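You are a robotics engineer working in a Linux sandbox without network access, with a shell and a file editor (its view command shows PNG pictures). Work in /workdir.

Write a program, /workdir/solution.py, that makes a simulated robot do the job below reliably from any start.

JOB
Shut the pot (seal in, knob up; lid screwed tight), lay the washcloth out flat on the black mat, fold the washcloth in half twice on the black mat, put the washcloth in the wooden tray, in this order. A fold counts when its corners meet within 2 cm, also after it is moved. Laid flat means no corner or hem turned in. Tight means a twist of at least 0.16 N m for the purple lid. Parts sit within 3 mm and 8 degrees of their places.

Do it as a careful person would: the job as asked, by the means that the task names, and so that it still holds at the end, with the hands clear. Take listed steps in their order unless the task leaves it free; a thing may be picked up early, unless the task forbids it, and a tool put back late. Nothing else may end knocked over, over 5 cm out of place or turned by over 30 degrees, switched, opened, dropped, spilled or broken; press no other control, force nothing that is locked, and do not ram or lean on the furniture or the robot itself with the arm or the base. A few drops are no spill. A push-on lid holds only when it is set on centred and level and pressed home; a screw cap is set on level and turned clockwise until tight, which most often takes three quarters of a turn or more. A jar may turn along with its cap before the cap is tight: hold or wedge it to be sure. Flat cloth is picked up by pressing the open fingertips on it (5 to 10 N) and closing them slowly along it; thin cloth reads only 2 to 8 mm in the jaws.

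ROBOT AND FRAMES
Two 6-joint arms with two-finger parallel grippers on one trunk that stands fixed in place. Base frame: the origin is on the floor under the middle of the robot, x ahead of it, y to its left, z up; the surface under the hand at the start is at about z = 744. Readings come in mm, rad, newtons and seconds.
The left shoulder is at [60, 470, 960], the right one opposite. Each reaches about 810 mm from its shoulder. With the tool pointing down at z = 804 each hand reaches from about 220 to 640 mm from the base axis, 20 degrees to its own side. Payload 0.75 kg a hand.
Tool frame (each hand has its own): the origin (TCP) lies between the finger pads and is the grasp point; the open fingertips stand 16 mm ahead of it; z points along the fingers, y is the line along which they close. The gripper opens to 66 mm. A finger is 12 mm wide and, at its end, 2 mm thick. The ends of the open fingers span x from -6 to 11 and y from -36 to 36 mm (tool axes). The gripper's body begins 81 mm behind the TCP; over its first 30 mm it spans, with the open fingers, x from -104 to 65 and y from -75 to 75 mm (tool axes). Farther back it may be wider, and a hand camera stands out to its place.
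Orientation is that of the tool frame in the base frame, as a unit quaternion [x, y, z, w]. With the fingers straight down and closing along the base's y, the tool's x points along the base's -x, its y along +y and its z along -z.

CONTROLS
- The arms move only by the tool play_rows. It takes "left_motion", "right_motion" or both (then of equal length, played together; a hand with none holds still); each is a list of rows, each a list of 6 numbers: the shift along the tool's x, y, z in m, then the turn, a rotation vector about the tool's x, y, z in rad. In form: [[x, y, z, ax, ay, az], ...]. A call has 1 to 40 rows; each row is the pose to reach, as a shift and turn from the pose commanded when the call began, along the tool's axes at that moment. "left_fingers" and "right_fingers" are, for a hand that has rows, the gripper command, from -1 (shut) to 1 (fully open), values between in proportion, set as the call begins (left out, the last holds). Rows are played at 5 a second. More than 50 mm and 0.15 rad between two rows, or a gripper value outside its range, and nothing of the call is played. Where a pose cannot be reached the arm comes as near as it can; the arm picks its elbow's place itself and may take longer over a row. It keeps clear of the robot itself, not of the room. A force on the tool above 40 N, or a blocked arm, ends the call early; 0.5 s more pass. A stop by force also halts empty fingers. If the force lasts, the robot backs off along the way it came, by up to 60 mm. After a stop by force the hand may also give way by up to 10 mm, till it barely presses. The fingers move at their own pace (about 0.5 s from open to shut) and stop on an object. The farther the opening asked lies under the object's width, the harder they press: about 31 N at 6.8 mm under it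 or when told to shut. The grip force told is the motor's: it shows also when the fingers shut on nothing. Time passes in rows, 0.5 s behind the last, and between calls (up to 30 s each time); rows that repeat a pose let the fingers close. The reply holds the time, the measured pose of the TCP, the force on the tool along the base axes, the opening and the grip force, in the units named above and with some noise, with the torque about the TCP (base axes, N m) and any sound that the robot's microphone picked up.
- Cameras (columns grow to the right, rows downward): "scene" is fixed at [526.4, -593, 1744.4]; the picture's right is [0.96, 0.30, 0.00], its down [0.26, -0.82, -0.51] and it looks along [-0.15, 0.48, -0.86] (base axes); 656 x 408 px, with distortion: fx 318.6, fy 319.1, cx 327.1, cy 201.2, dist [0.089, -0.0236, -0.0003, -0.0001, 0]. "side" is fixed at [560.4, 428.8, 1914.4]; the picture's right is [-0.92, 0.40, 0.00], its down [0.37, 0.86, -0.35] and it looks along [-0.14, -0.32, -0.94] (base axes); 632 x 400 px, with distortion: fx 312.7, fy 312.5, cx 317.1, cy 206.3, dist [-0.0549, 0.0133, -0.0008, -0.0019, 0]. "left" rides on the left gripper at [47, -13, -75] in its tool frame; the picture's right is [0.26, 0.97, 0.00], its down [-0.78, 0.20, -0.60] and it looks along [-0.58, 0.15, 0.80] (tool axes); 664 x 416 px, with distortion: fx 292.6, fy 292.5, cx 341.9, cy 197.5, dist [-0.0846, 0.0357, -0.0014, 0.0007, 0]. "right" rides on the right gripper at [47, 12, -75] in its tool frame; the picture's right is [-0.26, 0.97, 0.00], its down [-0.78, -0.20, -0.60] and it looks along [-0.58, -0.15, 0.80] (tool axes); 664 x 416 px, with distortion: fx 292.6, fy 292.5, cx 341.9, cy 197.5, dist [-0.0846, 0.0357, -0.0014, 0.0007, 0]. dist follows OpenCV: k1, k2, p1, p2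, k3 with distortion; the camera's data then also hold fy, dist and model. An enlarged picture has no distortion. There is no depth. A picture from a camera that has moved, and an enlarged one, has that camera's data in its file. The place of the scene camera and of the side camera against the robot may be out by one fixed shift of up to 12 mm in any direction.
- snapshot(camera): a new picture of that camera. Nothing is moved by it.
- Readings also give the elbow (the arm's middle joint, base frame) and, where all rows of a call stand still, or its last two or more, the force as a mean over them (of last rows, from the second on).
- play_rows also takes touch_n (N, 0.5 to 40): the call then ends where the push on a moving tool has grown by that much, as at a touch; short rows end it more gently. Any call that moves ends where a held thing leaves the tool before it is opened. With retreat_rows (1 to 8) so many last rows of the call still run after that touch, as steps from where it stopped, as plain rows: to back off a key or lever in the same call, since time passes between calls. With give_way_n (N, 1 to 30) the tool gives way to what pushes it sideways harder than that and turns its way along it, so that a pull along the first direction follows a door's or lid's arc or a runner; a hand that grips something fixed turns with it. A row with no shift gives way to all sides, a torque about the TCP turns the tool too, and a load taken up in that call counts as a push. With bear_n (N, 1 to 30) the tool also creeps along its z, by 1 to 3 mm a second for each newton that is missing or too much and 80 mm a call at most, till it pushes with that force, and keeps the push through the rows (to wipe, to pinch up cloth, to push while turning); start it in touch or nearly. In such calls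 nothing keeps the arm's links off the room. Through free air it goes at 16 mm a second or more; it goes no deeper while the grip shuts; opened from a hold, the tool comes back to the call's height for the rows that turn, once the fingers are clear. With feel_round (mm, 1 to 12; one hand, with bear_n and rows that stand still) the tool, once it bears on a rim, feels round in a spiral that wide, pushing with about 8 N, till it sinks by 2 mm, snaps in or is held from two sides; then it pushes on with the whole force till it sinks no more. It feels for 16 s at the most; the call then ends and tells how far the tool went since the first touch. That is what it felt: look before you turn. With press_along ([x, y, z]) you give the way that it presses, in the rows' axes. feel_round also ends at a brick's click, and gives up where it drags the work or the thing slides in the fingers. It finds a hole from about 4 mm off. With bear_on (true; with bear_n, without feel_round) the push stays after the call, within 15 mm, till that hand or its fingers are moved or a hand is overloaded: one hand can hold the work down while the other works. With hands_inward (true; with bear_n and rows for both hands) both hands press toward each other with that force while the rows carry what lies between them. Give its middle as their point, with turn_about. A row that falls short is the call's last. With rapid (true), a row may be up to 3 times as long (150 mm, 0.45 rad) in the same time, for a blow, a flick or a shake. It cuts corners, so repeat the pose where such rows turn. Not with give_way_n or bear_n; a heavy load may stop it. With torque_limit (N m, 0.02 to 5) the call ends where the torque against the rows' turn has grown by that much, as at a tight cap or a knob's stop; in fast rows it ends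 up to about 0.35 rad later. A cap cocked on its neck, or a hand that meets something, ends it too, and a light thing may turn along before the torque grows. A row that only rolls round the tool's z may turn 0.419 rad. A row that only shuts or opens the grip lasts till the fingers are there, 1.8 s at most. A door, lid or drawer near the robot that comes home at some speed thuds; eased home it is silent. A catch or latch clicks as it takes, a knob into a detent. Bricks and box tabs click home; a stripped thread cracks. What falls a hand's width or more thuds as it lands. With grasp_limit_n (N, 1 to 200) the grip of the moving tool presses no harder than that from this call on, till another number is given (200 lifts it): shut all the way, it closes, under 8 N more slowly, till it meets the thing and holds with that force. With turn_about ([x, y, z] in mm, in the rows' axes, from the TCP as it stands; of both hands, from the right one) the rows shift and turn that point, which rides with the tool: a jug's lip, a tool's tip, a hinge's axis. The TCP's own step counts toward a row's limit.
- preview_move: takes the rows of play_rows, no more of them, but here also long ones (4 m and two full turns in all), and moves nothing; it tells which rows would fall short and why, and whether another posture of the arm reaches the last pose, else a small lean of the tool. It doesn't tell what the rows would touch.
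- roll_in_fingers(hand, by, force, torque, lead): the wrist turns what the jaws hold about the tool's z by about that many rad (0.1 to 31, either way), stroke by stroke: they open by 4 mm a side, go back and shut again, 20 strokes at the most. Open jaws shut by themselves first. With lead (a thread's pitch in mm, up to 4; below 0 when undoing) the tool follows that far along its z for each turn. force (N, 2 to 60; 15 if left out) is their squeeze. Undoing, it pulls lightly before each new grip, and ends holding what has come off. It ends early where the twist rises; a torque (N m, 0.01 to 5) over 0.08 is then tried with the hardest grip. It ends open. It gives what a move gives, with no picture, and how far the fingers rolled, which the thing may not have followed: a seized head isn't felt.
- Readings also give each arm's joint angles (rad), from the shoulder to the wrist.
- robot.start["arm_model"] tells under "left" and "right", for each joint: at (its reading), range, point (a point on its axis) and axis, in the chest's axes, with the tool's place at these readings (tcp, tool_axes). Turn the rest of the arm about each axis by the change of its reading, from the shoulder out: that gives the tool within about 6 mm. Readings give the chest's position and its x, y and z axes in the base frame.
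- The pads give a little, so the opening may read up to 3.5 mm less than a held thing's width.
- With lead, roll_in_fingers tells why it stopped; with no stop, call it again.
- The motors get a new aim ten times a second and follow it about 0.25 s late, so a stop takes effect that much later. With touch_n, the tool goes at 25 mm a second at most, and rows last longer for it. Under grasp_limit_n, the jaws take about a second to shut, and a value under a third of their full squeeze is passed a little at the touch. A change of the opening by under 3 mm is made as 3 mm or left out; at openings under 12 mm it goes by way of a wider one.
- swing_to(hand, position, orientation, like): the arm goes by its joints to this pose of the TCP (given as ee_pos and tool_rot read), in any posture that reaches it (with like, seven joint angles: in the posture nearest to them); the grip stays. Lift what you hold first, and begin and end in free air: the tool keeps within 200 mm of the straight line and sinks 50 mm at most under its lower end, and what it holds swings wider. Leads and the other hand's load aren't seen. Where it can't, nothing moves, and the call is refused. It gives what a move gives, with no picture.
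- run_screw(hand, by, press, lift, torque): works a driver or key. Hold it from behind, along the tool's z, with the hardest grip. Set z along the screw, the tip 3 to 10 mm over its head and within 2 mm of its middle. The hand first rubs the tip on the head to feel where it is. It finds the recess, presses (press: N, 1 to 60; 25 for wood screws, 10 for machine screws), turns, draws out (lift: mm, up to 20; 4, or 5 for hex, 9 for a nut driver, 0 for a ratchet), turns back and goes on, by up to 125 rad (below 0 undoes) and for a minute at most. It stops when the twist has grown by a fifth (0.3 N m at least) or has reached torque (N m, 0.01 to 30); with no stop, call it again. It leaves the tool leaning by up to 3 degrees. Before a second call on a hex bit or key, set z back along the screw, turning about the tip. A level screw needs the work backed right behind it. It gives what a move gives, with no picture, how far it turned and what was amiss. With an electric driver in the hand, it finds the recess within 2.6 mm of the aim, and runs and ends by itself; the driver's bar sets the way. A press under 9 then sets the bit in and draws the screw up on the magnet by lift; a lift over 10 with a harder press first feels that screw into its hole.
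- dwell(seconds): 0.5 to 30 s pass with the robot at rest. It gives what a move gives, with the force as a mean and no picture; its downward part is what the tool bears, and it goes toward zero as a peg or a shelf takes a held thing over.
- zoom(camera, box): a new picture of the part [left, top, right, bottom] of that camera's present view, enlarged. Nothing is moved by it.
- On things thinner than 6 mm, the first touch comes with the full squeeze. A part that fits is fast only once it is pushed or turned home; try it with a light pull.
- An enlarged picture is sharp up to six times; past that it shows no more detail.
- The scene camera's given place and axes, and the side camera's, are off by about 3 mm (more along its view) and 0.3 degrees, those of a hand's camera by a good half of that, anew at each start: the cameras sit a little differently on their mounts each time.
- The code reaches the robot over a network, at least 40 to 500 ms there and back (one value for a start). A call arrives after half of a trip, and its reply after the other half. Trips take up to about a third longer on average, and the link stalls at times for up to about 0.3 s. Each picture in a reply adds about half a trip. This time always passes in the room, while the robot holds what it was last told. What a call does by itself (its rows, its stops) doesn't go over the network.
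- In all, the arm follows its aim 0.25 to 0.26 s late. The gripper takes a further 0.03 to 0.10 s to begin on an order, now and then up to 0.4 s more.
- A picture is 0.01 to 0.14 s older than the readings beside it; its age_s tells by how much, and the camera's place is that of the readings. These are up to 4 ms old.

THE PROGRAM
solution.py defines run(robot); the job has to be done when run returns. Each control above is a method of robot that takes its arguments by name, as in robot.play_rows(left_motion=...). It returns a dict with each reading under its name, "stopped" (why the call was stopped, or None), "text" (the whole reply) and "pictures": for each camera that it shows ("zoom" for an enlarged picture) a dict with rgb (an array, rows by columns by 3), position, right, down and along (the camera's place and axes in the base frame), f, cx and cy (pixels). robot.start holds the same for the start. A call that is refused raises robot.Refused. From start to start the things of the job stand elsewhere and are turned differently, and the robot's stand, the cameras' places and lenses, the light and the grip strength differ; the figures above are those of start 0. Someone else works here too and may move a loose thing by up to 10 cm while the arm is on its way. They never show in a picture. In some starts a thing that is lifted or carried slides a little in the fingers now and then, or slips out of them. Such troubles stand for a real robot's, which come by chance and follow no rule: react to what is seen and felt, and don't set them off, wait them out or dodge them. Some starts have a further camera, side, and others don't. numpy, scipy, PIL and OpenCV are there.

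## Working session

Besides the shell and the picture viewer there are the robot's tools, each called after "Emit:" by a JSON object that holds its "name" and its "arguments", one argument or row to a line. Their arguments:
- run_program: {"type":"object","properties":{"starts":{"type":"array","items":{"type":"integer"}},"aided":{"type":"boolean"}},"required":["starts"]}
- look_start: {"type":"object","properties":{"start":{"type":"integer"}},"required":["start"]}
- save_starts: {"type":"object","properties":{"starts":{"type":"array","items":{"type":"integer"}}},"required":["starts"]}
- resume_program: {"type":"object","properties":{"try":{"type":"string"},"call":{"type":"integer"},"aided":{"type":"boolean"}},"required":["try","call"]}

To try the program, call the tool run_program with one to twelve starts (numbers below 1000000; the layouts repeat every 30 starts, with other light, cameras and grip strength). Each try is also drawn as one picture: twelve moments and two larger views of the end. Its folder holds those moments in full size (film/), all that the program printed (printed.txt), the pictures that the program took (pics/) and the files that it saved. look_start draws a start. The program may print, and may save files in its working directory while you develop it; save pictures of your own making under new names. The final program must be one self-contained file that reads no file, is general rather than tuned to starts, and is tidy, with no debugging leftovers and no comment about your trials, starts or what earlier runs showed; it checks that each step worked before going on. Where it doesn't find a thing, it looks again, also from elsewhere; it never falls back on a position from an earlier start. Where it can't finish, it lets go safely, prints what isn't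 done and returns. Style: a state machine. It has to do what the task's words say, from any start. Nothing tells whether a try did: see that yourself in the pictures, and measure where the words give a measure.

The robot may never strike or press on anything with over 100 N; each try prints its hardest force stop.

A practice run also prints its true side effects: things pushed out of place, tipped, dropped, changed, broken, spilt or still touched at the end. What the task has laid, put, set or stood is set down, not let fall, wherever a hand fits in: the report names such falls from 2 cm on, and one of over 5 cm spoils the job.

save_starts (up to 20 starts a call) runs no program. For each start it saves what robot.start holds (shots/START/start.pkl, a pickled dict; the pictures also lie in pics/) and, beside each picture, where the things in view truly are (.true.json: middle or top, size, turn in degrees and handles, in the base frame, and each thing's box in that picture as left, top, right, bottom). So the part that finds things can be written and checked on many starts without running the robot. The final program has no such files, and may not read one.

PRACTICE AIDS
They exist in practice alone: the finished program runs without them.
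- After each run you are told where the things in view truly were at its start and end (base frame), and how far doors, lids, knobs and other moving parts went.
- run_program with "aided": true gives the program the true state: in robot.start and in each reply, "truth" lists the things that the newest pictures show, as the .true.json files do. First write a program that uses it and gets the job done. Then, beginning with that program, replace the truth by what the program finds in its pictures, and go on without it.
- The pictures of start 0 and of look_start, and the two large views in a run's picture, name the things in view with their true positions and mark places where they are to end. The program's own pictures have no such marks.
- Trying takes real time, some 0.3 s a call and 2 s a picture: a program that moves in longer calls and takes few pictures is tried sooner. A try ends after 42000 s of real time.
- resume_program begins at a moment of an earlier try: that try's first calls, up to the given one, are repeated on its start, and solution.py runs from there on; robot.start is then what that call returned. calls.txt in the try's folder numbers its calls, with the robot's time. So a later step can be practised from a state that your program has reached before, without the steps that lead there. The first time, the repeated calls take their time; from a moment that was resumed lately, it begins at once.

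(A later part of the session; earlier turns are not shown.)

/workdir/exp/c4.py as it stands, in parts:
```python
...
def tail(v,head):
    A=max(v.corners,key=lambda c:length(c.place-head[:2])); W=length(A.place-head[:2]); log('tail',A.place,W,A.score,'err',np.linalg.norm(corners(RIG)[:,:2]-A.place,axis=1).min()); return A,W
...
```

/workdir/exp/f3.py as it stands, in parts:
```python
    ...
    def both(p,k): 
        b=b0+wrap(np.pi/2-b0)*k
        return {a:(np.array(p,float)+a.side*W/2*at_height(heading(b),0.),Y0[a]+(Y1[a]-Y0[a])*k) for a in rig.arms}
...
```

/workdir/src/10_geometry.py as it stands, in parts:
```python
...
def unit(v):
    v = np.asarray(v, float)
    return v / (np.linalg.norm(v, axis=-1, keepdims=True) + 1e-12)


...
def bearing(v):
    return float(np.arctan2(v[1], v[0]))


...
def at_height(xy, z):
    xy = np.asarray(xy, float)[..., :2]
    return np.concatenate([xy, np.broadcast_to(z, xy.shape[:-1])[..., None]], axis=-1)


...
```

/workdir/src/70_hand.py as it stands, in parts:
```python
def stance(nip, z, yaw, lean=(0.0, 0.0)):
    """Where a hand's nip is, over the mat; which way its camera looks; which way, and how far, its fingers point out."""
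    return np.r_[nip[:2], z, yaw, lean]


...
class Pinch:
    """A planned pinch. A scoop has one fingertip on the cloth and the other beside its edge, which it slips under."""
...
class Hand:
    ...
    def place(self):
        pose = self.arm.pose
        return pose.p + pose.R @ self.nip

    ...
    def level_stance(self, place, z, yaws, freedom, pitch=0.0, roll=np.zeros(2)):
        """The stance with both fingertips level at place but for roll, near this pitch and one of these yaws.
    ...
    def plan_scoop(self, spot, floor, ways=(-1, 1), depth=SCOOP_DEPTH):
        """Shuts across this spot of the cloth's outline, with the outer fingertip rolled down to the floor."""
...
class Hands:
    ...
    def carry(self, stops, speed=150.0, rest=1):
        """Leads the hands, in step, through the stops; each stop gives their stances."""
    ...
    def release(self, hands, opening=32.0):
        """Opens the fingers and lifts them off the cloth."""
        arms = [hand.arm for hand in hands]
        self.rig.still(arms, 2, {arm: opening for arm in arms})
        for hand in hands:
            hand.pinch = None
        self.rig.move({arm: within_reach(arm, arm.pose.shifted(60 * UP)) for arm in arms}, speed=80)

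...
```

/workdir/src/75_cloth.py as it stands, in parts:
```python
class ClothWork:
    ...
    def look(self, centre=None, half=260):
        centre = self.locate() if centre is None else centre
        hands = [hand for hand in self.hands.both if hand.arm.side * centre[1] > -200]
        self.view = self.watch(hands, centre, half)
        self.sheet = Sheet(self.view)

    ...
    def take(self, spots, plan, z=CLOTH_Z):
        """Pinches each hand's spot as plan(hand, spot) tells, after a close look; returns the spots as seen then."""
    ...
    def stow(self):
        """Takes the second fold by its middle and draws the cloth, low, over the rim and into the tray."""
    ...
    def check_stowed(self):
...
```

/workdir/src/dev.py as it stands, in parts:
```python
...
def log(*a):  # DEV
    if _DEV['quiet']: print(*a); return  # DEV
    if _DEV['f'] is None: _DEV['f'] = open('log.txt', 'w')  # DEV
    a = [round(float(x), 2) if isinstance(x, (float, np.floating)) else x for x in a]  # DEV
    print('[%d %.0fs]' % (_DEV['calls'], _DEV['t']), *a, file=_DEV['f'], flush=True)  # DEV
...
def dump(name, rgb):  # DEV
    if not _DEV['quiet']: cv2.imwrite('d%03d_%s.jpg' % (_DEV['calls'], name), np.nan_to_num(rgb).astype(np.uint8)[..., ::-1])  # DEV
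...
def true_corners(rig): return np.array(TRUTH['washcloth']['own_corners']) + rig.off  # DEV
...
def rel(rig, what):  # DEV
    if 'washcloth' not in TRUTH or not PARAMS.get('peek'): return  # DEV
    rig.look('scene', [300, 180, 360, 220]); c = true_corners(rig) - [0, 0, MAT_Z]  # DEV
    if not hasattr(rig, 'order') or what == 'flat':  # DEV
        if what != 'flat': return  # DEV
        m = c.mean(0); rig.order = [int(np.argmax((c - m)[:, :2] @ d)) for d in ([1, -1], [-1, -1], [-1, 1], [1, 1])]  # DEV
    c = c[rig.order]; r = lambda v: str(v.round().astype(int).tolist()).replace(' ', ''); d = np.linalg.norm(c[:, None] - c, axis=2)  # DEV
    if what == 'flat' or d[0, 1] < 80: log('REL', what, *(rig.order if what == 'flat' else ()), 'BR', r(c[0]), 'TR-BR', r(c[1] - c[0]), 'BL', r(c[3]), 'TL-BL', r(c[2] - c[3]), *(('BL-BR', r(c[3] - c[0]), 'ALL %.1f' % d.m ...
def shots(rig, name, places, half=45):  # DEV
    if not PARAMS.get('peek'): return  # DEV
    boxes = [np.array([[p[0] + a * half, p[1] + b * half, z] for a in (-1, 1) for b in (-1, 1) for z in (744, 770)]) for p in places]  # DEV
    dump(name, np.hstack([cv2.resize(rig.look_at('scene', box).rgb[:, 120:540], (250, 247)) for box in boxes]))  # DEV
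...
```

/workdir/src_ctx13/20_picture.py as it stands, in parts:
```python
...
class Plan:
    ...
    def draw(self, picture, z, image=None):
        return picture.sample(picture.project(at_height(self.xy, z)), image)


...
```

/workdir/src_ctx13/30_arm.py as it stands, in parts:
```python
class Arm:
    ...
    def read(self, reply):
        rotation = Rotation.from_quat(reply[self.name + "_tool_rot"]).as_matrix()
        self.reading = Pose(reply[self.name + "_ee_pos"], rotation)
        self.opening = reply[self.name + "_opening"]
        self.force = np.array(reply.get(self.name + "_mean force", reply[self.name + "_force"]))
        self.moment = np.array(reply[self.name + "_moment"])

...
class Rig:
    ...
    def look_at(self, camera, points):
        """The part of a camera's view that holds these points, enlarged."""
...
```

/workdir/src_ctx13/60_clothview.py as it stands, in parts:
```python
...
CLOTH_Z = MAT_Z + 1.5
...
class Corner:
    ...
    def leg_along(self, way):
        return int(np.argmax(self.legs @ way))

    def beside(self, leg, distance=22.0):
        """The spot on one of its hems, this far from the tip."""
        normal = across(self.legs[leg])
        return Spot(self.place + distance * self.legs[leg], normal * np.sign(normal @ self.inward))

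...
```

```bash
cd /workdir; G='REL' X='hang' W=150 ./lg 117
```

```text
== runs/117_start0/
[86 154s] REL flat 1 0 3 2 BR [616,-155,7] TR-BR [-291,10,-5] BL [635,134,7] TL-BL [-296,14,-3]
[105 186s] REL fold1 BR [476,-101,10] TR-BR [-2,-5,-9] BL [481,193,9] TL-BL [-2,-3,-8]
[117 203s] REL pulled BR [471,-88,8] TR-BR [3,-18,-7] BL [476,182,9] TL-BL [3,7,-8]
[124 215s] REL L pinched BR [482,-73,9] TR-BR [6,-15,-8] BL [485,172,9] TL-BL [4,2,-8]
[135 235s] REL R pinched BR [479,-75,9] TR-BR [6,-15,-8] BL [483,172,10] TL-BL [4,1,-9]
[147 255s] REL fold2 BR [469,91,1] TR-BR [21,-5,2] BL [470,111,13] TL-BL [17,-4,-12] BL-BR [1,20,12] ALL 33.5 xy 32.0
[163 276s] REL clamped BR [469,91,1] TR-BR [21,-5,2] BL [473,98,14] TL-BL [15,1,-10] BL-BR [4,7,13] ALL 23.5 xy 21.6
[175 294s] REL stowed BR [479,-290,3] TR-BR [20,-4,2] BL [486,-288,15] TL-BL [13,2,-9] BL-BR [7,2,12] ALL 20.6 xy 20.4
== runs/117_start1/
[125 215s] REL flat 3 0 1 2 BR [665,-136,1] TR-BR [-297,-11,1] BL [654,160,1] TL-BL [-287,-25,0]
[144 245s] REL fold1 BR [495,-101,3] TR-BR [-2,-1,-2] BL [493,195,1] TL-BL [-16,-14,2]
[157 261s] REL pulled BR [488,-86,4] TR-BR [5,-16,-3] BL [486,185,4] TL-BL [-10,-4,0]
[164 274s] REL L pinched BR [498,-74,4] TR-BR [8,-9,-3] BL [494,173,6] TL-BL [-9,-4,-1]
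[176 298s] REL R pinched BR [494,-71,3] TR-BR [10,-13,-2] BL [496,172,7] TL-BL [-10,-5,-2]
[188 318s] REL fold2 BR [498,86,1] TR-BR [16,0,1] BL [473,115,1] TL-BL [22,-20,11] BL-BR [-25,29,0] ALL 50.2 xy 50.2
[204 337s] REL clamped BR [498,86,1] TR-BR [16,-2,0] BL [484,81,8] TL-BL [11,4,5] BL-BR [-14,-5,7] ALL 31.0 xy 30.1
[216 355s] REL stowed BR [565,-321,3] TR-BR [15,3,0] BL [558,-333,10] TL-BL [6,8,5] BL-BR [-7,-12,7] ALL 27.5 xy 26.6
== runs/117_start12/
[86 142s] REL flat 0 1 2 3 BR [650,-134,1] TR-BR [-295,-4,5] BL [646,160,1] TL-BL [-292,-8,0]
[105 172s] REL fold1 BR [481,-103,1] TR-BR [-2,-1,0] BL [482,194,3] TL-BL [-4,-3,-2]
[117 188s] REL pulled BR [482,-80,2] TR-BR [-3,-24,-1] BL [472,185,3] TL-BL [6,6,-2]
[124 200s] REL L pinched BR [487,-73,3] TR-BR [0,-18,-2] BL [481,172,3] TL-BL [9,1,-2]
[136 224s] REL R pinched BR [483,-76,3] TR-BR [1,-15,-2] BL [480,171,3] TL-BL [9,1,-2]
[148 243s] REL fold2 BR [478,93,1] TR-BR [13,-1,5] BL [456,119,1] TL-BL [29,-17,3] BL-BR [-22,26,0] ALL 44.5 xy 44.2
== runs/117_start14/
[293 463s] REL flat 3 0 1 2 BR [620,-137,15] TR-BR [-287,-9,-13] BL [625,150,1] TL-BL [-293,-9,7]
[312 491s] REL fold1 BR [474,-97,18] TR-BR [5,-8,-17] BL [476,192,3] TL-BL [-1,-2,-2]
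== runs/117_start2/
[203 366s] REL flat 0 1 2 3 BR [627,-146,1] TR-BR [-295,13,13] BL [633,147,3] TL-BL [-295,8,8]
[222 398s] REL fold1 BR [479,-103,2] TR-BR [-1,1,-1] BL [484,191,5] TL-BL [-4,4,-4]
[233 416s] REL pulled BR [476,-93,3] TR-BR [2,-9,-2] BL [478,183,3] TL-BL [2,12,-2]
[240 429s] REL L pinched BR [488,-80,6] TR-BR [2,-4,-2] BL [487,170,3] TL-BL [4,8,-2]
[252 455s] REL R pinched BR [485,-85,3] TR-BR [3,0,-2] BL [489,166,3] TL-BL [6,7,-2]
[264 476s] REL fold2 BR [494,84,1] TR-BR [3,-3,5] BL [481,103,3] TL-BL [6,2,-2] BL-BR [-13,19,2] ALL 27.4 xy 27.2
== runs/117_start23/
[142 269s] REL flat 3 0 1 2 BR [621,-88,6] TR-BR [-293,2,-4] BL [634,204,1] TL-BL [-294,3,6]
[161 300s] REL fold1 BR [477,-100,8] TR-BR [-2,-4,-6] BL [476,195,2] TL-BL [-4,-3,-1]
[173 316s] REL pulled BR [470,-85,10] TR-BR [5,-19,-9] BL [472,185,3] TL-BL [0,7,-2]
[180 325s] REL L pinched BR [477,-77,8] TR-BR [9,-10,-7] BL [482,174,3] TL-BL [1,0,-2]
[192 349s] REL R pinched BR [471,-78,8] TR-BR [13,-9,-7] BL [479,179,2] TL-BL [2,-4,-1]
== runs/117_start24/
[86 140s] REL flat 1 0 3 2 BR [624,-106,6] TR-BR [-291,13,0] BL [636,188,8] TL-BL [-295,12,-3]
[105 168s] REL fold1 BR [477,-100,9] TR-BR [-2,1,-8] BL [477,194,10] TL-BL [-1,1,-9]
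[117 182s] REL pulled BR [477,-85,9] TR-BR [-2,-14,-8] BL [473,184,9] TL-BL [3,11,-8]
[124 192s] REL L pinched BR [486,-73,9] TR-BR [0,-10,-8] BL [483,171,10] TL-BL [4,6,-9]
[134 211s] REL R pinched BR [484,-74,9] TR-BR [0,-10,-8] BL [479,171,10] TL-BL [5,5,-9]
[146 230s] REL fold2 BR [463,90,1] TR-BR [30,-9,1] BL [464,113,9] TL-BL [26,-8,-8] BL-BR [1,23,8] ALL 43.7 xy 43.2
[162 246s] REL clamped BR [463,90,1] TR-BR [30,-9,1] BL [467,98,12] TL-BL [23,-1,-11] BL-BR [4,8,11] ALL 32.6 xy 31.3
[174 262s] REL stowed BR [507,-231,3] TR-BR [28,-9,1] BL [517,-228,15] TL-BL [19,-2,-10] BL-BR [10,3,12] ALL 29.4 xy 29.4
== runs/117_start3/
[78 128s] REL flat 1 0 3 2 BR [701,-151,5] TR-BR [-292,5,3] BL [708,143,3] TL-BL [-297,3,4]
[97 156s] REL fold1 BR [539,-105,7] TR-BR [1,-2,-6] BL [541,189,7] TL-BL [-3,2,-6]
[108 169s] REL pulled BR [533,-89,8] TR-BR [7,-18,-7] BL [537,183,6] TL-BL [1,8,-5]
[115 178s] REL L pinched BR [543,-79,7] TR-BR [10,-11,-5] BL [549,169,8] TL-BL [2,4,-7]
== runs/117_start5/
[106 179s] REL flat 1 0 3 2 BR [690,-154,7] TR-BR [-293,7,-4] BL [703,137,3] TL-BL [-297,9,5]
[125 208s] REL fold1 BR [524,-100,5] TR-BR [1,-2,-4] BL [522,192,3] TL-BL [0,2,-2]
[137 224s] REL pulled BR [520,-86,5] TR-BR [5,-16,-4] BL [518,181,4] TL-BL [4,13,-3]
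[144 236s] REL L pinched BR [530,-74,5] TR-BR [7,-12,-4] BL [531,166,4] TL-BL [8,-2,-3]
[154 253s] REL R pinched BR [528,-77,5] TR-BR [7,-11,-4] BL [537,161,3] TL-BL [7,-6,-2]
[166 272s] REL fold2 BR [504,108,1] TR-BR [20,-7,0] BL [531,90,6] TL-BL [2,0,-5] BL-BR [27,-18,5] ALL 34.1 xy 34.1
[182 291s] REL clamped BR [504,108,1] TR-BR [20,-7,0] BL [534,71,5] TL-BL [-1,21,-4] BL-BR [30,-37,4] ALL 47.8 xy 47.6
[194 309s] REL stowed BR [656,-269,3] TR-BR [17,-8,0] BL [683,-326,4] TL-BL [-6,44,-1] BL-BR [27,-57,1] ALL 63.1 xy 63.1
== runs/117_start6/
[105 176s] REL flat 1 2 3 0 BR [628,-136,5] TR-BR [-297,-9,-4] BL [618,158,1] TL-BL [-282,-23,9]
[124 205s] REL fold1 BR [480,-101,5] TR-BR [2,-4,-4] BL [478,192,1] TL-BL [-12,-15,0]
[136 220s] REL pulled BR [480,-90,5] TR-BR [2,-15,-4] BL [476,182,3] TL-BL [-10,-5,-2]
[143 232s] REL L pinched BR [490,-74,6] TR-BR [5,-12,-5] BL [485,172,1] TL-BL [-13,-5,0]
[153 249s] REL R pinched BR [486,-77,6] TR-BR [4,-11,-5] BL [487,167,1] TL-BL [-12,-6,0]
[165 268s] REL fold2 BR [470,86,10] TR-BR [19,3,-5] BL [477,107,6] TL-BL [-7,-12,-2] BL-BR [7,21,-4] ALL 22.5 xy 22.1
[181 287s] REL clamped BR [469,85,11] TR-BR [19,3,-7] BL [478,98,14] TL-BL [-8,-4,-8] BL-BR [9,13,3] ALL 20.5 xy 19.2
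[194 310s] REL stowed BR [486,-452,3] TR-BR [1,-11,0] BL [483,-463,16] TL-BL [2,11,-10] BL-BR [-3,-11,13] ALL 17.3 xy 11.4
== runs/117_start8/
[105 181s] REL flat 1 0 3 2 BR [629,-160,1] TR-BR [-296,4,4] BL [629,135,1] TL-BL [-298,2,0]
[124 211s] REL fold1 BR [480,-101,4] TR-BR [-1,2,-3] BL [477,195,3] TL-BL [-5,2,-1]
[136 226s] REL pulled BR [477,-86,4] TR-BR [2,-13,-3] BL [473,189,3] TL-BL [-1,8,-1]
[143 234s] REL L pinched BR [486,-75,4] TR-BR [3,-10,-3] BL [483,178,3] TL-BL [2,2,-2]
[155 254s] REL R pinched BR [479,-77,4] TR-BR [2,-10,-3] BL [479,174,3] TL-BL [2,1,-2]
[167 273s] REL fold2 BR [487,90,1] TR-BR [12,-8,1] BL [466,105,6] TL-BL [20,-2,-2] BL-BR [-21,15,5] ALL 40.4 xy 40.2
== runs/117_start9/
[94 164s] REL flat 1 0 3 2 BR [631,-147,1] TR-BR [-290,-1,7] BL [638,144,1] TL-BL [-296,-1,3]
[113 195s] REL fold1 BR [481,-100,3] TR-BR [-2,-4,-2] BL [479,195,5] TL-BL [-4,-4,-4]
[125 213s] REL pulled BR [479,-87,3] TR-BR [0,-17,-2] BL [474,187,5] TL-BL [1,4,-3]
[132 225s] REL L pinched BR [490,-71,3] TR-BR [1,-14,-2] BL [484,176,4] TL-BL [1,1,-2]
[142 243s] REL R pinched BR [487,-72,3] TR-BR [1,-14,-2] BL [476,177,5] TL-BL [1,-1,-3]
[154 264s] REL fold2 BR [474,54,1] TR-BR [21,29,2] BL [467,111,4] TL-BL [6,-4,-1] BL-BR [-7,57,3] ALL 57.5 xy 57.4
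```

```bash
cd /workdir && python3 tools/summ.py 117 | cut -c1-260
```

```text
117_start0 t@27 L294 s@42 EMPTY@51 lay@73 [o0.99 g3] 
   F1@84 l5.9 r5.1 [p10 g8] F2@109 l2.7 r2.7 [A34 g10] stow@151 r3.5 [A21 g16] !the_folds_have_come_apart@179 HALT stow 294s
117_start1 t@27 !the_cloth_slipped_or_the_h@36 t@46 L312 s@61 EMPTY@70 lay@92 [o1.0 g10] lay@112 [o1.0 g4] 
   F1@123 l2.6 r7.7 [p21 g4] F2@148 l3.1 r2.9 [A50 g11] stow@192 r3.1 [A28 g9] END steps 4 359s
117_start12 t@27 L334 s@42 EMPTY@64 lay@73 [o1.0 g6] 
   F1@84 l2.9 r2.9 [p5 g3] F2@109 l7.2 r2.2 [A44 g11] !the_second_fold_is_not_nea@152 HALT fold_twice 243s
117_start14 t@27 L232 t@52 L206 t@77 L350 s@92 EMPTY@101 lay@123 [o0.99 g16] EMPTY@141 lay@151 [o0.98 g7] lay@170 [o0.99 g9] lay@189 [o0.97 g6] lay@208 [o0.96 g5] t@219 OOR@224 !the_hand_did_not_get_to_th@224 OOR@227 OOR@229 OOR@234 !the_hand_did_not_get_to_th
   F1@291 l6.2 r2.6 [p19 g4] F2@316 HALT fold_twice 491s
117_start2 t@27 STOP@36( the held thing left the ) !the_cloth_slipped_or_the_h@36 t@46 EMPTY@53 EMPTY@61 EMPTY@69 !the_fingers_closed_on_noth@72 t@80 EMPTY@87 EMPTY@95 EMPTY@103 !the_fingers_closed_on_noth@106 t@114 L364 s@129 lay@152 [o1.0 g9] lay@171 [o1.0 g
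   F1@201 l5.5 r2.4 [p7 g2] F2@226 l2.4 r4.1 [A27 g9] !the_second_fold_is_not_nea@268 HALT fold_twice 476s
117_start23 t@27 L294 s@42 STOP@53( the held thing left the ) !the_cloth_slipped_or_the_h@53 t@65 L264 t@90 L314 s@105 lay@128 [o1.0 g3] 
   F1@140 l3.9 r2.8 [p7 g6] F2@165 l2.1 r1.6 STOP@193( the held thing left the ) !the_cloth_slipped_or_the_h@193 HALT fold_twice 352s
117_start24 t@27 L308 s@42 EMPTY@51 lay@73 [o1.0 g6] 
   F1@84 l2.5 r2.9 [p9 g4] F2@109 l1.8 r7.9 [A44 g11] stow@150 r3.2 [A29 g14] !the_folds_have_come_apart@178 HALT stow 262s
117_start3 t@27 L294 s@42 lay@65 [o0.99 g4] 
   F1@76 l5.5 r2.6 [p7 g4] F2@101 l2.0 EMPTY@124 EMPTY@136 EMPTY@148 !the_fingers_closed_on_noth@151 HALT fold_twice 238s
117_start5 t@27 L286 s@42 EMPTY@51 lay@73 [o0.99 g8] lay@93 [o1.0 g5] 
   F1@104 l4.1 r3.7 [p5 g4] F2@129 l3.1 r7.1 [A34 g6] stow@170 r2.0 [A63 g15] !the_folds_have_come_apart@198 HALT stow 309s
117_start6 t@27 L290 s@42 EMPTY@64 lay@73 [o0.95 g4] lay@92 [o1.0 g5] 
   F1@103 l8.6 r2.9 [p19 g6] F2@128 l3.1 r3.3 [A22 g12] stow@169 r4.8 [A17 g10] END steps 4 314s
117_start8 t@27 L304 s@42 EMPTY@64 lay@73 OOR@78 [o0.83 g4] lay@92 [o1.0 g5] 
   F1@103 l2.6 r7.8 [p5 g3] F2@128 l1.9 r2.6 [A40 g12] !the_second_fold_is_not_nea@171 HALT fold_twice 273s
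117_start9 t@27 L334 s@42 EMPTY@51 EMPTY@59 lay@81 [o1.0 g6] 
   F1@92 l2.8 r2.7 [p7 g6] F2@117 l4.1 r2.5 [A58 g8] !the_second_fold_is_not_nea@158 HALT fold_twice 264s
```

```bash
cd /workdir && for s in 0 1 12 2 24 5 6 8 9; do echo "s$s $(grep 'REL hang' runs/117_start$s/log.txt | tail -1 | cut -d' ' -f5-)"; done; ls runs/117_start24/*.jpg | tail -24 | xargs -n1 basename | tr '\n' ' '; cat tools/flow.py
```

```text
s0 BR [460,146,50] TR-BR [18,5,-4] BL [452,193,43] TL-BL [22,-7,-3] BL-BR [-8,47,-7] ALL 49.5 xy 49.4
s1 BR [495,147,61] TR-BR [11,9,-13] BL [462,181,35] TL-BL [26,2,18] BL-BR [-33,34,-26] ALL 54.0 xy 50.6
s12 BR [467,164,50] TR-BR [21,4,3] BL [441,190,43] TL-BL [35,-2,1] BL-BR [-26,26,-7] ALL 52.8 xy 51.9
s2 BR [481,143,51] TR-BR [-1,16,-1] BL [468,199,48] TL-BL [2,-22,-10] BL-BR [-13,56,-3] ALL 57.6 xy 57.5
s24 BR [459,137,52] TR-BR [26,12,-1] BL [452,188,44] TL-BL [24,2,-1] BL-BR [-7,51,-8] ALL 56.4 xy 55.7
s5 BR [492,151,38] TR-BR [27,17,2] BL [520,191,63] TL-BL [-1,-21,-4] BL-BR [28,40,25] ALL 54.9 xy 48.8
s6 BR [468,162,49] TR-BR [17,7,-2] BL [462,181,47] TL-BL [-6,-17,5] BL-BR [-6,19,-2] ALL 29.8 xy 29.4
s8 BR [470,142,49] TR-BR [12,22,-2] BL [437,191,44] TL-BL [26,2,-3] BL-BR [-33,49,-5] ALL 59.3 xy 59.1
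s9 BR [469,142,55] TR-BR [11,23,-6] BL [447,207,43] TL-BL [11,-28,-1] BL-BR [-22,65,-12] ALL 69.7 xy 68.6
d060_peek.jpg d067_view.jpg d069_view.jpg d073_peek.jpg d076_hem.jpg d083_view.jpg d088_view.jpg d089_view.jpg d094_peek.jpg d096_hang.jpg d104_view.jpg d109_fold1.jpg d119_view.jpg d123_peek.jpg d127_view.jpg d133_peek.jpg d137_hang.jpg d145_view.jpg d150_fold2.jpg d157_view.jpg d161_peek.jpg d170_view.jpg d178_stowed.jpg d179_trouble.jpg import sys
from PIL import Image, ImageDraw
# flow layout: out scale files
def flow(files,out,scale=1.0,W=1500):
    ims=[Image.open(f).convert('RGB') for f in files]
    ims=[i.resize((int(i.width*scale*(0.6 if i.width==664 else 1)),int(i.height*scale*(0.6 if i.width==664 else 1))),Image.LANCZOS) for i in ims]
    x=y=h=0;pos=[]
    for i in ims:
        if x+i.width>W and x: x=0;y+=h+3;h=0
        pos.append((x,y));x+=i.width+3;h=max(h,i.height)
    M=Image.new('RGB',(max(p[0]+i.width for p,i in zip(pos,ims)),y+h))
    for f,i,p in zip(files,ims,pos):
        t=f.split('start')[-1].replace('.jpg','').replace('_view',''); d=ImageDraw.Draw(i); d.rectangle((0,0,6*len(t)+4,11),fill=(0,0,0)); d.text((2,0),t,fill=(255,255,0)); M.paste(i,p)
    M.save(out)
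flow(sys.argv[2:],'/workdir/viz/a.png',float(sys.argv[1]))
```

```bash
cd /workdir && d=runs/117_start24; python3 tools/flow.py 1.2 $d/d104_view.jpg $d/d109_fold1.jpg $d/d119_view.jpg $d/d123_peek.jpg $d/d127_view.jpg $d/d133_peek.jpg $d/d137_hang.jpg $d/d145_view.jpg $d/d150_fold2.jpg
```

```text
(no output)
```

View /workdir/viz/a.png

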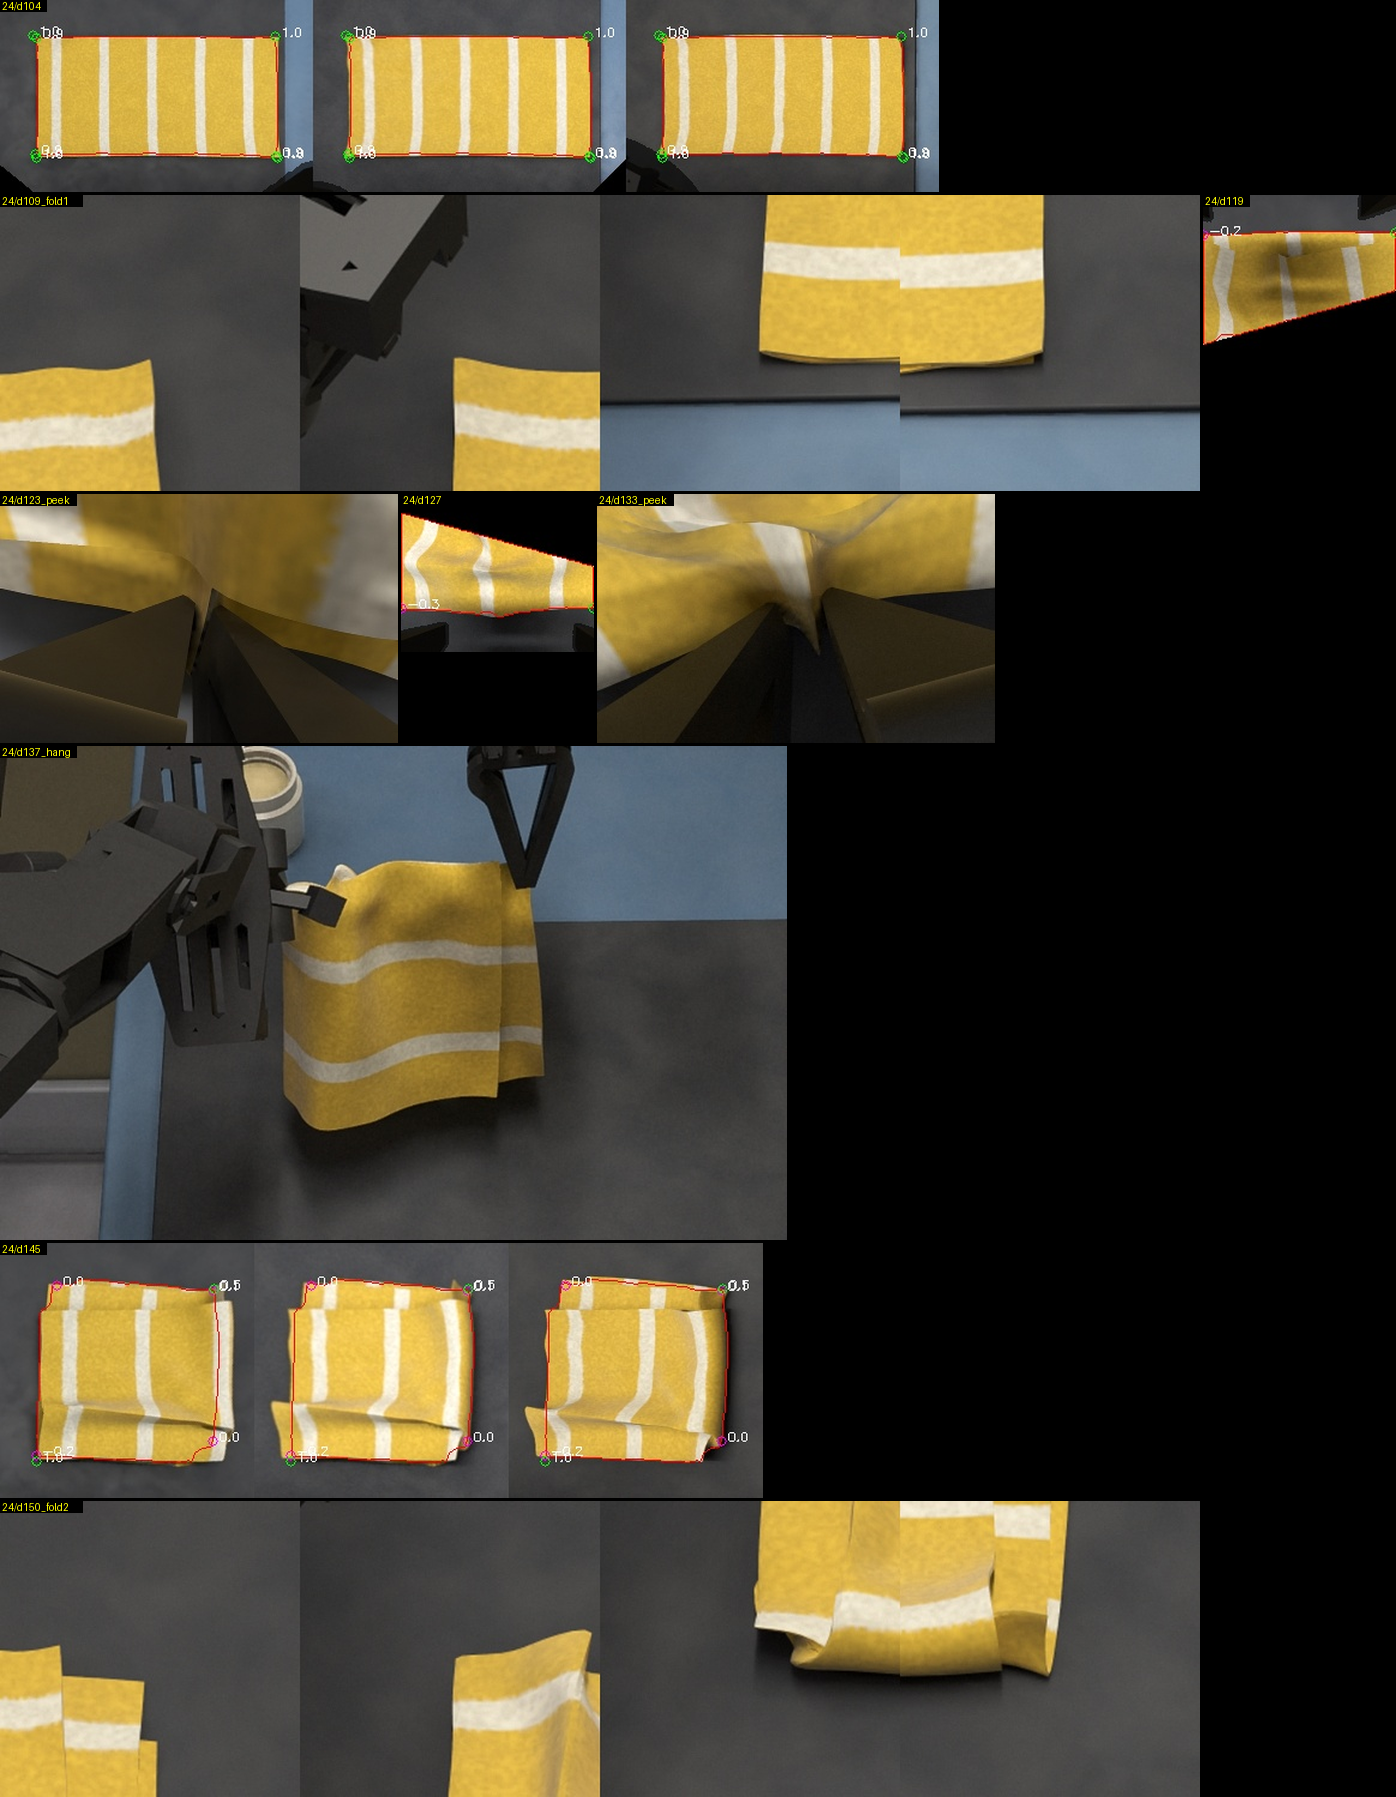

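```bash
cd /workdir; grep -n -A14 "def plan_straddle\|def straddle" src_ctx8/70_hand.py | head -50; ls runs | grep '^03[4-7]'; tail -45 exp/h2.py | cut -c1-220
```

```text
77:    def plan_straddle(self, corner, depth):
78-        """Shuts across the corner from the floor on both sides of it, and so takes all of its layers."""
79-        landing = self.level_stance(corner.place + depth * corner.inward, 0.5, [bearing(-corner.inward)], 0.3)
80-        return None if landing is None else Pinch(landing, FULL_OPENING, corner.inward)
81-
82-
83-class Hem:
84-    """A hem that both hands hold by its scooped corners.
85-
86-    Its axis is the bearing from the right hand to the left. Its swing is the angle from the hem to each
87-    inner finger: SAME_FACE as it was scooped, HANGING, or TURNED_OVER."""
88-
89-    SAME_FACE, HANGING, TURNED_OVER = np.pi / 4, np.pi / 2, 3 * np.pi / 4
90-
91-    def __init__(self, directions, width=CLOTH_SIDE - 2 * Hand.INSET + 11):
034_start9
035_start9
036_start9
037_start9
            q=s+(e-s)*k; q[2]=z; T[h].append(q)
    H.carry(T,speed=110,rest=2); film=[]
    for h in H.both: shot(rig,film,h.place,45)
    H.release(H.both); v=watch(rig,rig.arms,[xf-74,yc]); mismatch(rig); dump('fold1',np.hstack(film))
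    return v
def fold2(rig,mat,H,V,v):
    L,R=H.both; film=[]
    FR,NR,FL,NL=[v.corner_towards(d).place for d in([1,-1],[-1,-1],[1,1],[-1,1])]
    left=unit(FL+NL-FR-NR); ahead=-across(left); a=bearing(ahead)
    dr,dl=V['dr'],V['dl']
    H.pinch({R:R.plan_pinch(FR+dr*unit(left-ahead),[a-.785])},V['wr']); film.append(own(rig,R.arm,30)); logcloth(rig)
    H.pinch({L:L.plan_pinch(NR+dl*unit(left+ahead),[a-.785])},V['wl']); film.append(own(rig,L.arm,30)); logcloth(rig)
    xs={h:h.stance[0] for h in H.both}; yt=max(mat.centre[1]-190,min(FR[1],-110))
    lean={L:.75*heading(-.55),R:np.zeros(2)}
    def S(h,y,z): return stance([xs[h],y],z,-.785,lean[h])
    H.carry({h:[h.stance+[0,0,30,0,0,0]] for h in H.both},speed=60); shot(rig,film,(L.place+R.place)/2,70)
    H.carry({h:[S(h,yt+10,150),S(h,yt-10,305),S(h,yt-20,285)] for h in H.both},speed=130,rest=3); shot(rig,film,(L.place+R.place)/2-130*UP,140)
    H.carry({h:[S(h,yt+60,235),S(h,yt+195,130)] for h in H.both},speed=110,rest=2); xc=(xs[L]+xs[R])/2; shot(rig,film,np.array([xc,yt+90,790]),110)
    v=scene_view(rig,[xc,yt+10],[140,90]); T={R:v.corner_towards([1,-1]).place,L:v.corner_towards([-1,-1]).place}; log('tail',T.values(),cerr(rig,T[R]))
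    ahead=unit(T[R]-T[L]); left=across(ahead); a=bearing(ahead)
    E={R:stance(T[R]+V['er']*unit(left-ahead),9,a-.785),L:stance(T[L]+V['el']*unit(left+ahead),13,a-.785,lean[L]*.8)}; P={}
    for h in H.both:
        s=h.stance; P[h]=[]
        for k,z in((.3,130),(.58,110),(.82,70),(.95,35),(1,E[h][2])):
            q=s+(E[h]-s)*k; q[2]=z; P[h].append(q)
    H.carry(P,speed=100,rest=2); shot(rig,film,(L.place+R.place)/2,70)
    H.release(H.both); v=watch(rig,rig.arms,[xc,yt+74]); mismatch(rig); shot(rig,film,np.array([xc,yt+74]),70); dump('fold2',np.vstack([np.hstack(film[:4]),np.hstack(film[4:]+film[:1])]))
    return v
def tray(rig,mat,H,V,v):
    R=H.right; film=[]; park(rig,[rig.left])
    FR,NR,FL,NL=[v.corner_towards(d).place for d in([1,-1],[-1,-1],[1,1],[-1,1])]
    left=unit(FL+NL-FR-NR); ahead=-across(left); a=bearing(ahead)
    H.pinch({R:R.plan_pinch(FR+V['d4']*unit(left-ahead),[a-.785])},66); film.append(own(rig,R.arm,30)); logcloth(rig)
    H.carry({R:[R.stance+[0,0,30,0,0,0]]},speed=60); shot(rig,film,R.place,60)
    t=TRUTH['cloth tray']; C=(np.array(t['top'])+rig.off)[:2]; b=wrap(np.radians(t['yaw']),np.pi/2)-.785; d=heading(b)
    def S(k,z): return stance(C+k*d,z,b)
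    H.carry({R:[R.stance+[-25,25,110,0,0,0],R.stance+[-50,50,215,0,0,0],S(-130,245),S(-125,200)]},speed=130,rest=3); shot(rig,film,R.place-90*UP,110)
    H.carry({R:[S(-70,165),S(10,95),S(70,35),S(85,8)]},speed=90,rest=2); shot(rig,film,C,110)
    H.release([R],40); park(rig,[rig.right]); shot(rig,film,C,110,('scene','side')); mismatch(rig); dump('tray',np.vstack([np.hstack(film[:3]),np.hstack(film[3:])]))
def main(robot):
    V=variant(); rig,mat=resume(robot,V); H=Hands(rig)
    if V['start']==1: v=fold1(rig,mat,H,V); checkpoint('fold1',(rig,mat,v))
    else: v=watch(rig,rig.arms,mat.place([-110,-60]))
    if V['start']<=2: v=fold2(rig,mat,H,V,v); checkpoint('fold2',(rig,mat,v))
    tray(rig,mat,H,V,v)
```

```bash
cd /workdir && cat > exp/z1.py <<'EOF'
F.update(side=-1, d=12, w=52, u0=40, D=80, turn=211, zt=140, sd=16, along=14, zend=8, stow=0, back=0, sroll=0.3, dx=0)
def snap(rig, name, centre, half=110, top=800):
    box = np.array([[centre[0] + a * half, centre[1] + b * half, z] for a in (-1, 1) for b in (-1, 1) for z in (744, top)])
    dump(name, rig.look_at('scene', box).rgb); rel(rig, name)
def experiment(job):
    self = job.cloth; rig = job.rig; hands = self.hands; s = F['side']
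    sheet = self.sheet
    far, near = hands.both[::s]
    A, B = (sheet.far_left, sheet.near_left) if s > 0 else (sheet.far_right, sheet.near_right)
    rel(rig, 'start')
    U = np.array([0.0, s])
    def plan(hand, c):
        if hand is far:
            landing = hand.level_stance(c.place + F['d'] * c.inward, 0.0, [bearing(-c.inward)], 0.3)
            return landing is not None and Pinch(landing, F['w'], c.inward) or None
        spot = c.beside(c.leg_along(-U), F['along'])
        p = hand.plan_scoop(spot, 1.0, (s,), F['sd'])
        if p is not None: p.draw = at_height(unit(p.draw[:2]) * (F['sd'] + 6.5) / 2, 0.0)
        return p
    seen = self.take({far: A, near: B}, plan, CLOTH_Z + 1.5); rel(rig, 'pinched')
    first = {h: h.stance.copy() for h in hands.both}
    inset = {h: (first[h][:2] - seen[h].place) for h in hands.both}; log('inset', inset.values())
    def at(u, z, apart=1.0, shift=None):
        out = {}
        for h, f in first.items():
            lean = np.array([0.0, 0.0]) if h is far else np.array([F['sroll'] * apart, 0.0]) + f[4:] * [0, 1]
            out[h] = stance([f[0] + F['dx'], s * u + inset[h][1]] + (np.zeros(2) if shift is None else shift[h]), z, f[3], lean)
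        return out
    uh, u0, D = s * A.place[1], F['u0'], F['D']
    hands.carry([at(uh - 5, 30), at(uh - 40, 130), at(u0 + D - 60, 305), at(u0 + D, 305)], 130, rest=5)
    snap(rig, 'hang', far.place - [70, 0, 0], 110, 1060)
    hands.carry([at(u0 + D - 10, 272), at(u0 + D - 80, 228), at(u0 - F['turn'], F['zt'])], 110, rest=2)
    snap(rig, 'tail', [far.place[0] - 70, s * (u0 - 60)], 130, 900)
    hands.carry([at(u0 - 143, 140), at(u0 - 85, 108), at(u0 - 45, 62)], 100, rest=2)
    snap(rig, 'over', [far.place[0] - 70, s * (u0 - 60)], 110, 850)
    c = true_corners(rig); tail = c[np.argsort(c[:, 2])[:2]].mean(0)[:2]
    d = tail - (far.stance[:2] - inset[far]); log('tail', tail, 'd', d)
    shift = {far: d * [1, 0], near: d * [1, 0]}; u1 = s * tail[1] + F['back']
    hands.carry([at(u1 - 15, 28, 0.7, shift), at(u1, F['zend'], 0.5, shift)], 70, rest=2); rel(rig, 'placed')
    hands.release(hands.both)
    self.look(np.array([far.stance[0] - 64, s * (u1 - 74)]), 150)
    rel(rig, "fold2"); shots(rig, "fold2", self.sheet.places)
    if F['stow']: self.stow(); self.check_stowed()
EOF
./mk 'skip_pot=1,peek=1' exp/z1.py; cat runs/117_start{12,24,3,0}/ck.idx | grep fold_ | cut -c1-30
```

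```text
('085_fold_once', 142.3, [350.
('110_fold_twice', 175.4, [310
('085_fold_once', 139.9, [349.
('110_fold_twice', 170.3, [306
('077_fold_once', 128.0, [378.
('102_fold_twice', 158.5, [340
('085_fold_once', 154.5, [349.
('110_fold_twice', 190.0, [313
```

Emit:
{"name": "resume_program", "arguments": {
  "try": "099_start6",
  "call": 103,
  "aided": true
}}

```text
start 6: the program ran to its end; ended at 193 s after 14 calls; force stops 0; side effects: washcloth is still touched; picture: runs/118_start6/film.png
truly, at the start (base frame, mm): body butter pot middle [339.0, 287.0, 766.0], turned 37.0 degrees; white seal middle [325.0, 370.0, 746.0], turned 32.0 degrees; purple lid middle [331.0, 462.0, 750.0], turned 60.0 degrees; washcloth middle [572.0, 396.0, 761.0], its own corners [[605.0, 395.0, 743.0], [622.0, 312.0, 747.0], [533.0, 378.0, 741.0], [511.0, 536.0, 752.0]], 26% lying open; black mat top [490.0, 0.0, 744.0], turned -90.0 degrees; cloth tray top [465.0, -400.0, 746.0], turned -85.0 degrees
truly, at the end (base frame, mm): body butter pot middle [339.0, 287.0, 766.0], turned 37.0 degrees; white seal middle [325.0, 370.0, 746.0], turned 32.0 degrees; purple lid middle [331.0, 462.0, 750.0], turned 60.0 degrees; washcloth middle [394.0, -4.0, 847.0], its own corners [[452.0, -9.0, 983.0], [464.0, -12.0, 968.0], [444.0, -86.0, 745.0], [448.0, -61.0, 745.0]], 19% lying open; black mat top [490.0, 0.0, 744.0], turned -90.0 degrees; cloth tray top [465.0, -400.0, 746.0], turned -85.0 degrees
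EXC
```

```bash
cd /workdir && cut -c1-200 runs/118_start6/log.txt | grep -v '^  File\|^    ' | tail -22; python3 tools/flow.py 1.0 runs/118_start6/d*.jpg
```

```text
[106 171s] view area 0.04 [([480, -102], 90, 1.0, [60, 90])]
[106 171s] cloth [[480, -105, 2], [477, -102, 1], [471, 192, 1], [472, 187, 15]] open 0.5 top 15.0 pairs 15 all 297
[106 171s]   close look right [ 479.5 -103.5] [-0.7  1.4] err [1.7 0.2]
[107 171s] view area 0.10 [([429, -106], 90, 1.0, [96, 84])]
[107 171s]   close look left [ 334.7 -103.5] [-3.5 -4.1] err [-146.    -5.3]
[109 177s]   landed right [470.5 -93.4   0. ] off [-1.6 -0.1  0.1] yaw -46.15 lean [ 0. -0.] roll 0.21 [ 0.8  0.8 11.4]
[109 177s]   landed left [336.5 -93.8   2.2] off [ 2.5 -5.3  0.1] yaw -92.35 lean [ 3.5 -8.7] roll 3.48 [-7.7 11.8  8.7]
[110 183s]   shut right 2.2 moved [-2.4 -1.3 -0.1] roll 0.3 [ 0.   0.4 12.7]
[110 183s]   shut left 2.2 moved [10.2 -3.5  0.4] roll 3.6 [ 2.2 -5.5  8.9]
[112 183s] cloth [[468, -95, 14], [471, -98, 1], [471, 192, 1], [475, 182, 14]] open 0.48 top 19.0 pairs 17 all 290
[113 183s] REL pinched BR [468,-95,14] TR-BR [3,-3,-13] BL [475,182,14] TL-BL [-4,10,-13]
[113 183s] inset dict_values([array([15.5, 10.3]), array([-10.8,   7.4])])
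[114 190s]   carried left 2.0 [ 344.6 -105.8  303.3] off [-2.1  3.9 -1.7] yaw -92.35 tilt 41.36
[114 190s]   carried right 2.2 [ 467.8 -113.2  303.3] off [-0.3 -0.6 -1.7] yaw -46.15 tilt 15.16
[116 190s] REL hang BR [458,-110,318] TR-BR [10,-5,-15] BL [456,-83,31] TL-BL [5,-27,-7]
[117 193s]    told: {'right hand out of reach, approached as far as the arm can': 'row 7 (row 7: the arm would meet the other arm; short by 4.0 mm and 0.0 rad)'}
[117 193s]   carried left 2.0 [348.4 -14.8 222.1] off [   1.7 -196.    82.1] yaw -92.35 tilt 19.5
[117 193s]   carried right 2.2 [467.  -17.6 225.1] off [  -1.1 -196.    85.1] yaw -46.15 tilt 23.06
[117 193s] Traceback (most recent call last):
<run_path>.Trouble: the cloth slipped or the hand was stopped

[117 193s] real seconds 52.98
```

View /workdir/viz/a.png

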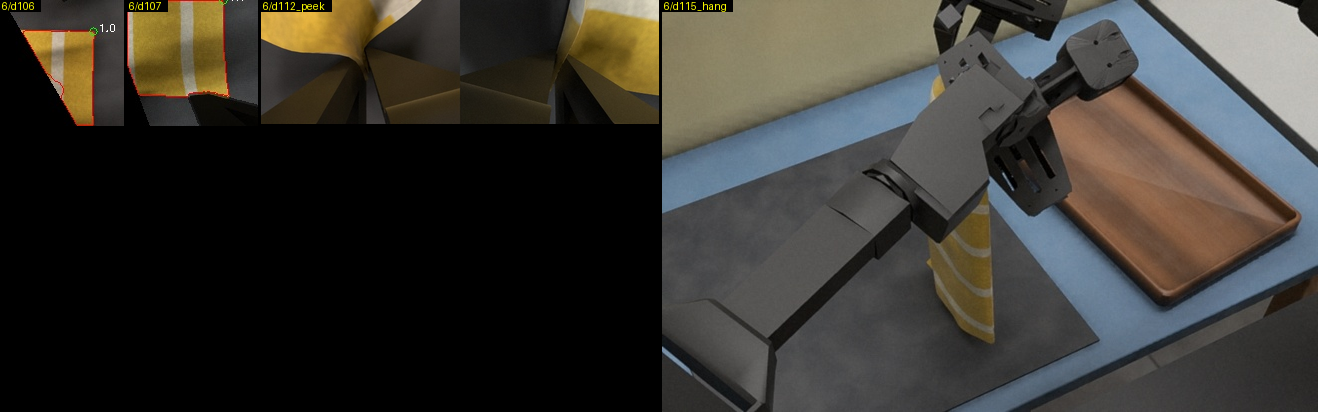

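```bash
cd /workdir && python3 - <<'EOF'
s=open('exp/z1.py').read()
s=s.replace("lean = np.array([0.0, 0.0]) if h is far else np.array([F['sroll'] * apart, 0.0]) + f[4:] * [0, 1]","lean = np.array([0.0 if h is far else F['sroll'], -h.arm.side * F['ly']]) * apart")
s=s.replace("dx=0)","dx=0, ly=0.45)").replace("at(uh - 5, 30)","at(uh - 5, 30, 0.5)")
open('exp/z1.py','w').write(s)
EOF
./mk 'skip_pot=1,peek=1' exp/z1.py
```

```text
(no output)
```

Emit:
{"name": "resume_program", "arguments": {
  "try": "099_start6",
  "call": 103,
  "aided": true
}}

```text
start 6: the program ran to its end; ended at 208 s after 32 calls; force stops 0; side effects: none; picture: runs/119_start6/film.png
truly, at the start (base frame, mm): body butter pot middle [339.0, 287.0, 766.0], turned 37.0 degrees; white seal middle [325.0, 370.0, 746.0], turned 32.0 degrees; purple lid middle [331.0, 462.0, 750.0], turned 60.0 degrees; washcloth middle [572.0, 396.0, 761.0], its own corners [[605.0, 395.0, 743.0], [622.0, 312.0, 747.0], [533.0, 378.0, 741.0], [511.0, 536.0, 752.0]], 26% lying open; black mat top [490.0, 0.0, 744.0], turned -90.0 degrees; cloth tray top [465.0, -400.0, 746.0], turned -85.0 degrees
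truly, at the end (base frame, mm): body butter pot middle [339.0, 287.0, 766.0], turned 37.0 degrees; white seal middle [325.0, 370.0, 746.0], turned 32.0 degrees; purple lid middle [331.0, 462.0, 750.0], turned 60.0 degrees; washcloth middle [395.0, 67.0, 749.0], its own corners [[464.0, -2.0, 749.0], [463.0, -5.0, 747.0], [462.0, -1.0, 746.0], [466.0, 5.0, 745.0]], 27% lying open; black mat top [490.0, 0.0, 744.0], turned -90.0 degrees; cloth tray top [465.0, -400.0, 746.0], turned -85.0 degrees
```

```bash
cd /workdir && G='REL\|told\|tail\|Trouble\|stopped\|sheet' W=190 ./lg 119; python3 tools/flow.py 1.0 $(ls runs/119_start6/d*.jpg | tail -n +4)
```

```text
== runs/119_start6/
[104 166s] REL start BR [480,-105,2] TR-BR [-3,3,-1] BL [472,187,15] TL-BL [-1,5,-14]
[113 179s] REL pinched BR [469,-95,12] TR-BR [2,-2,-11] BL [473,185,15] TL-BL [-2,7,-14]
[116 186s] REL hang BR [466,-118,312] TR-BR [2,2,-11] BL [473,-91,38] TL-BL [1,-12,-7]
[119 191s] REL tail BR [455,150,147] TR-BR [6,7,-7] BL [470,-4,1] TL-BL [-4,-6,0]
[122 195s] REL over BR [469,8,74] TR-BR [2,3,-11] BL [470,-4,1] TL-BL [-4,-6,0] BL-BR [1,-12,-73] ALL 75.2 xy 21.6
[122 195s] tail [468.2  -7.2] d [-10.6 -12.2]
[124 198s] REL placed BR [459,-4,20] TR-BR [3,0,-11] BL [470,-4,1] TL-BL [-5,-6,0] BL-BR [11,0,-19] ALL 22.0 xy 11.0
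[130 206s] sheet [397.8  58.7] sides [152.9 136.4 140.7 147.1] fill 1.028 gaps [1.6 2.8 1.1 1.6] shown 1.0 turn 0.0 scores [-0.0, -0.0, 0.3, 0.7]
[131 206s] REL fold2 BR [468,-11,5] TR-BR [-1,-3,-2] BL [470,-4,1] TL-BL [-4,-6,1] BL-BR [2,7,-4] ALL 10.6 xy 10.4
```

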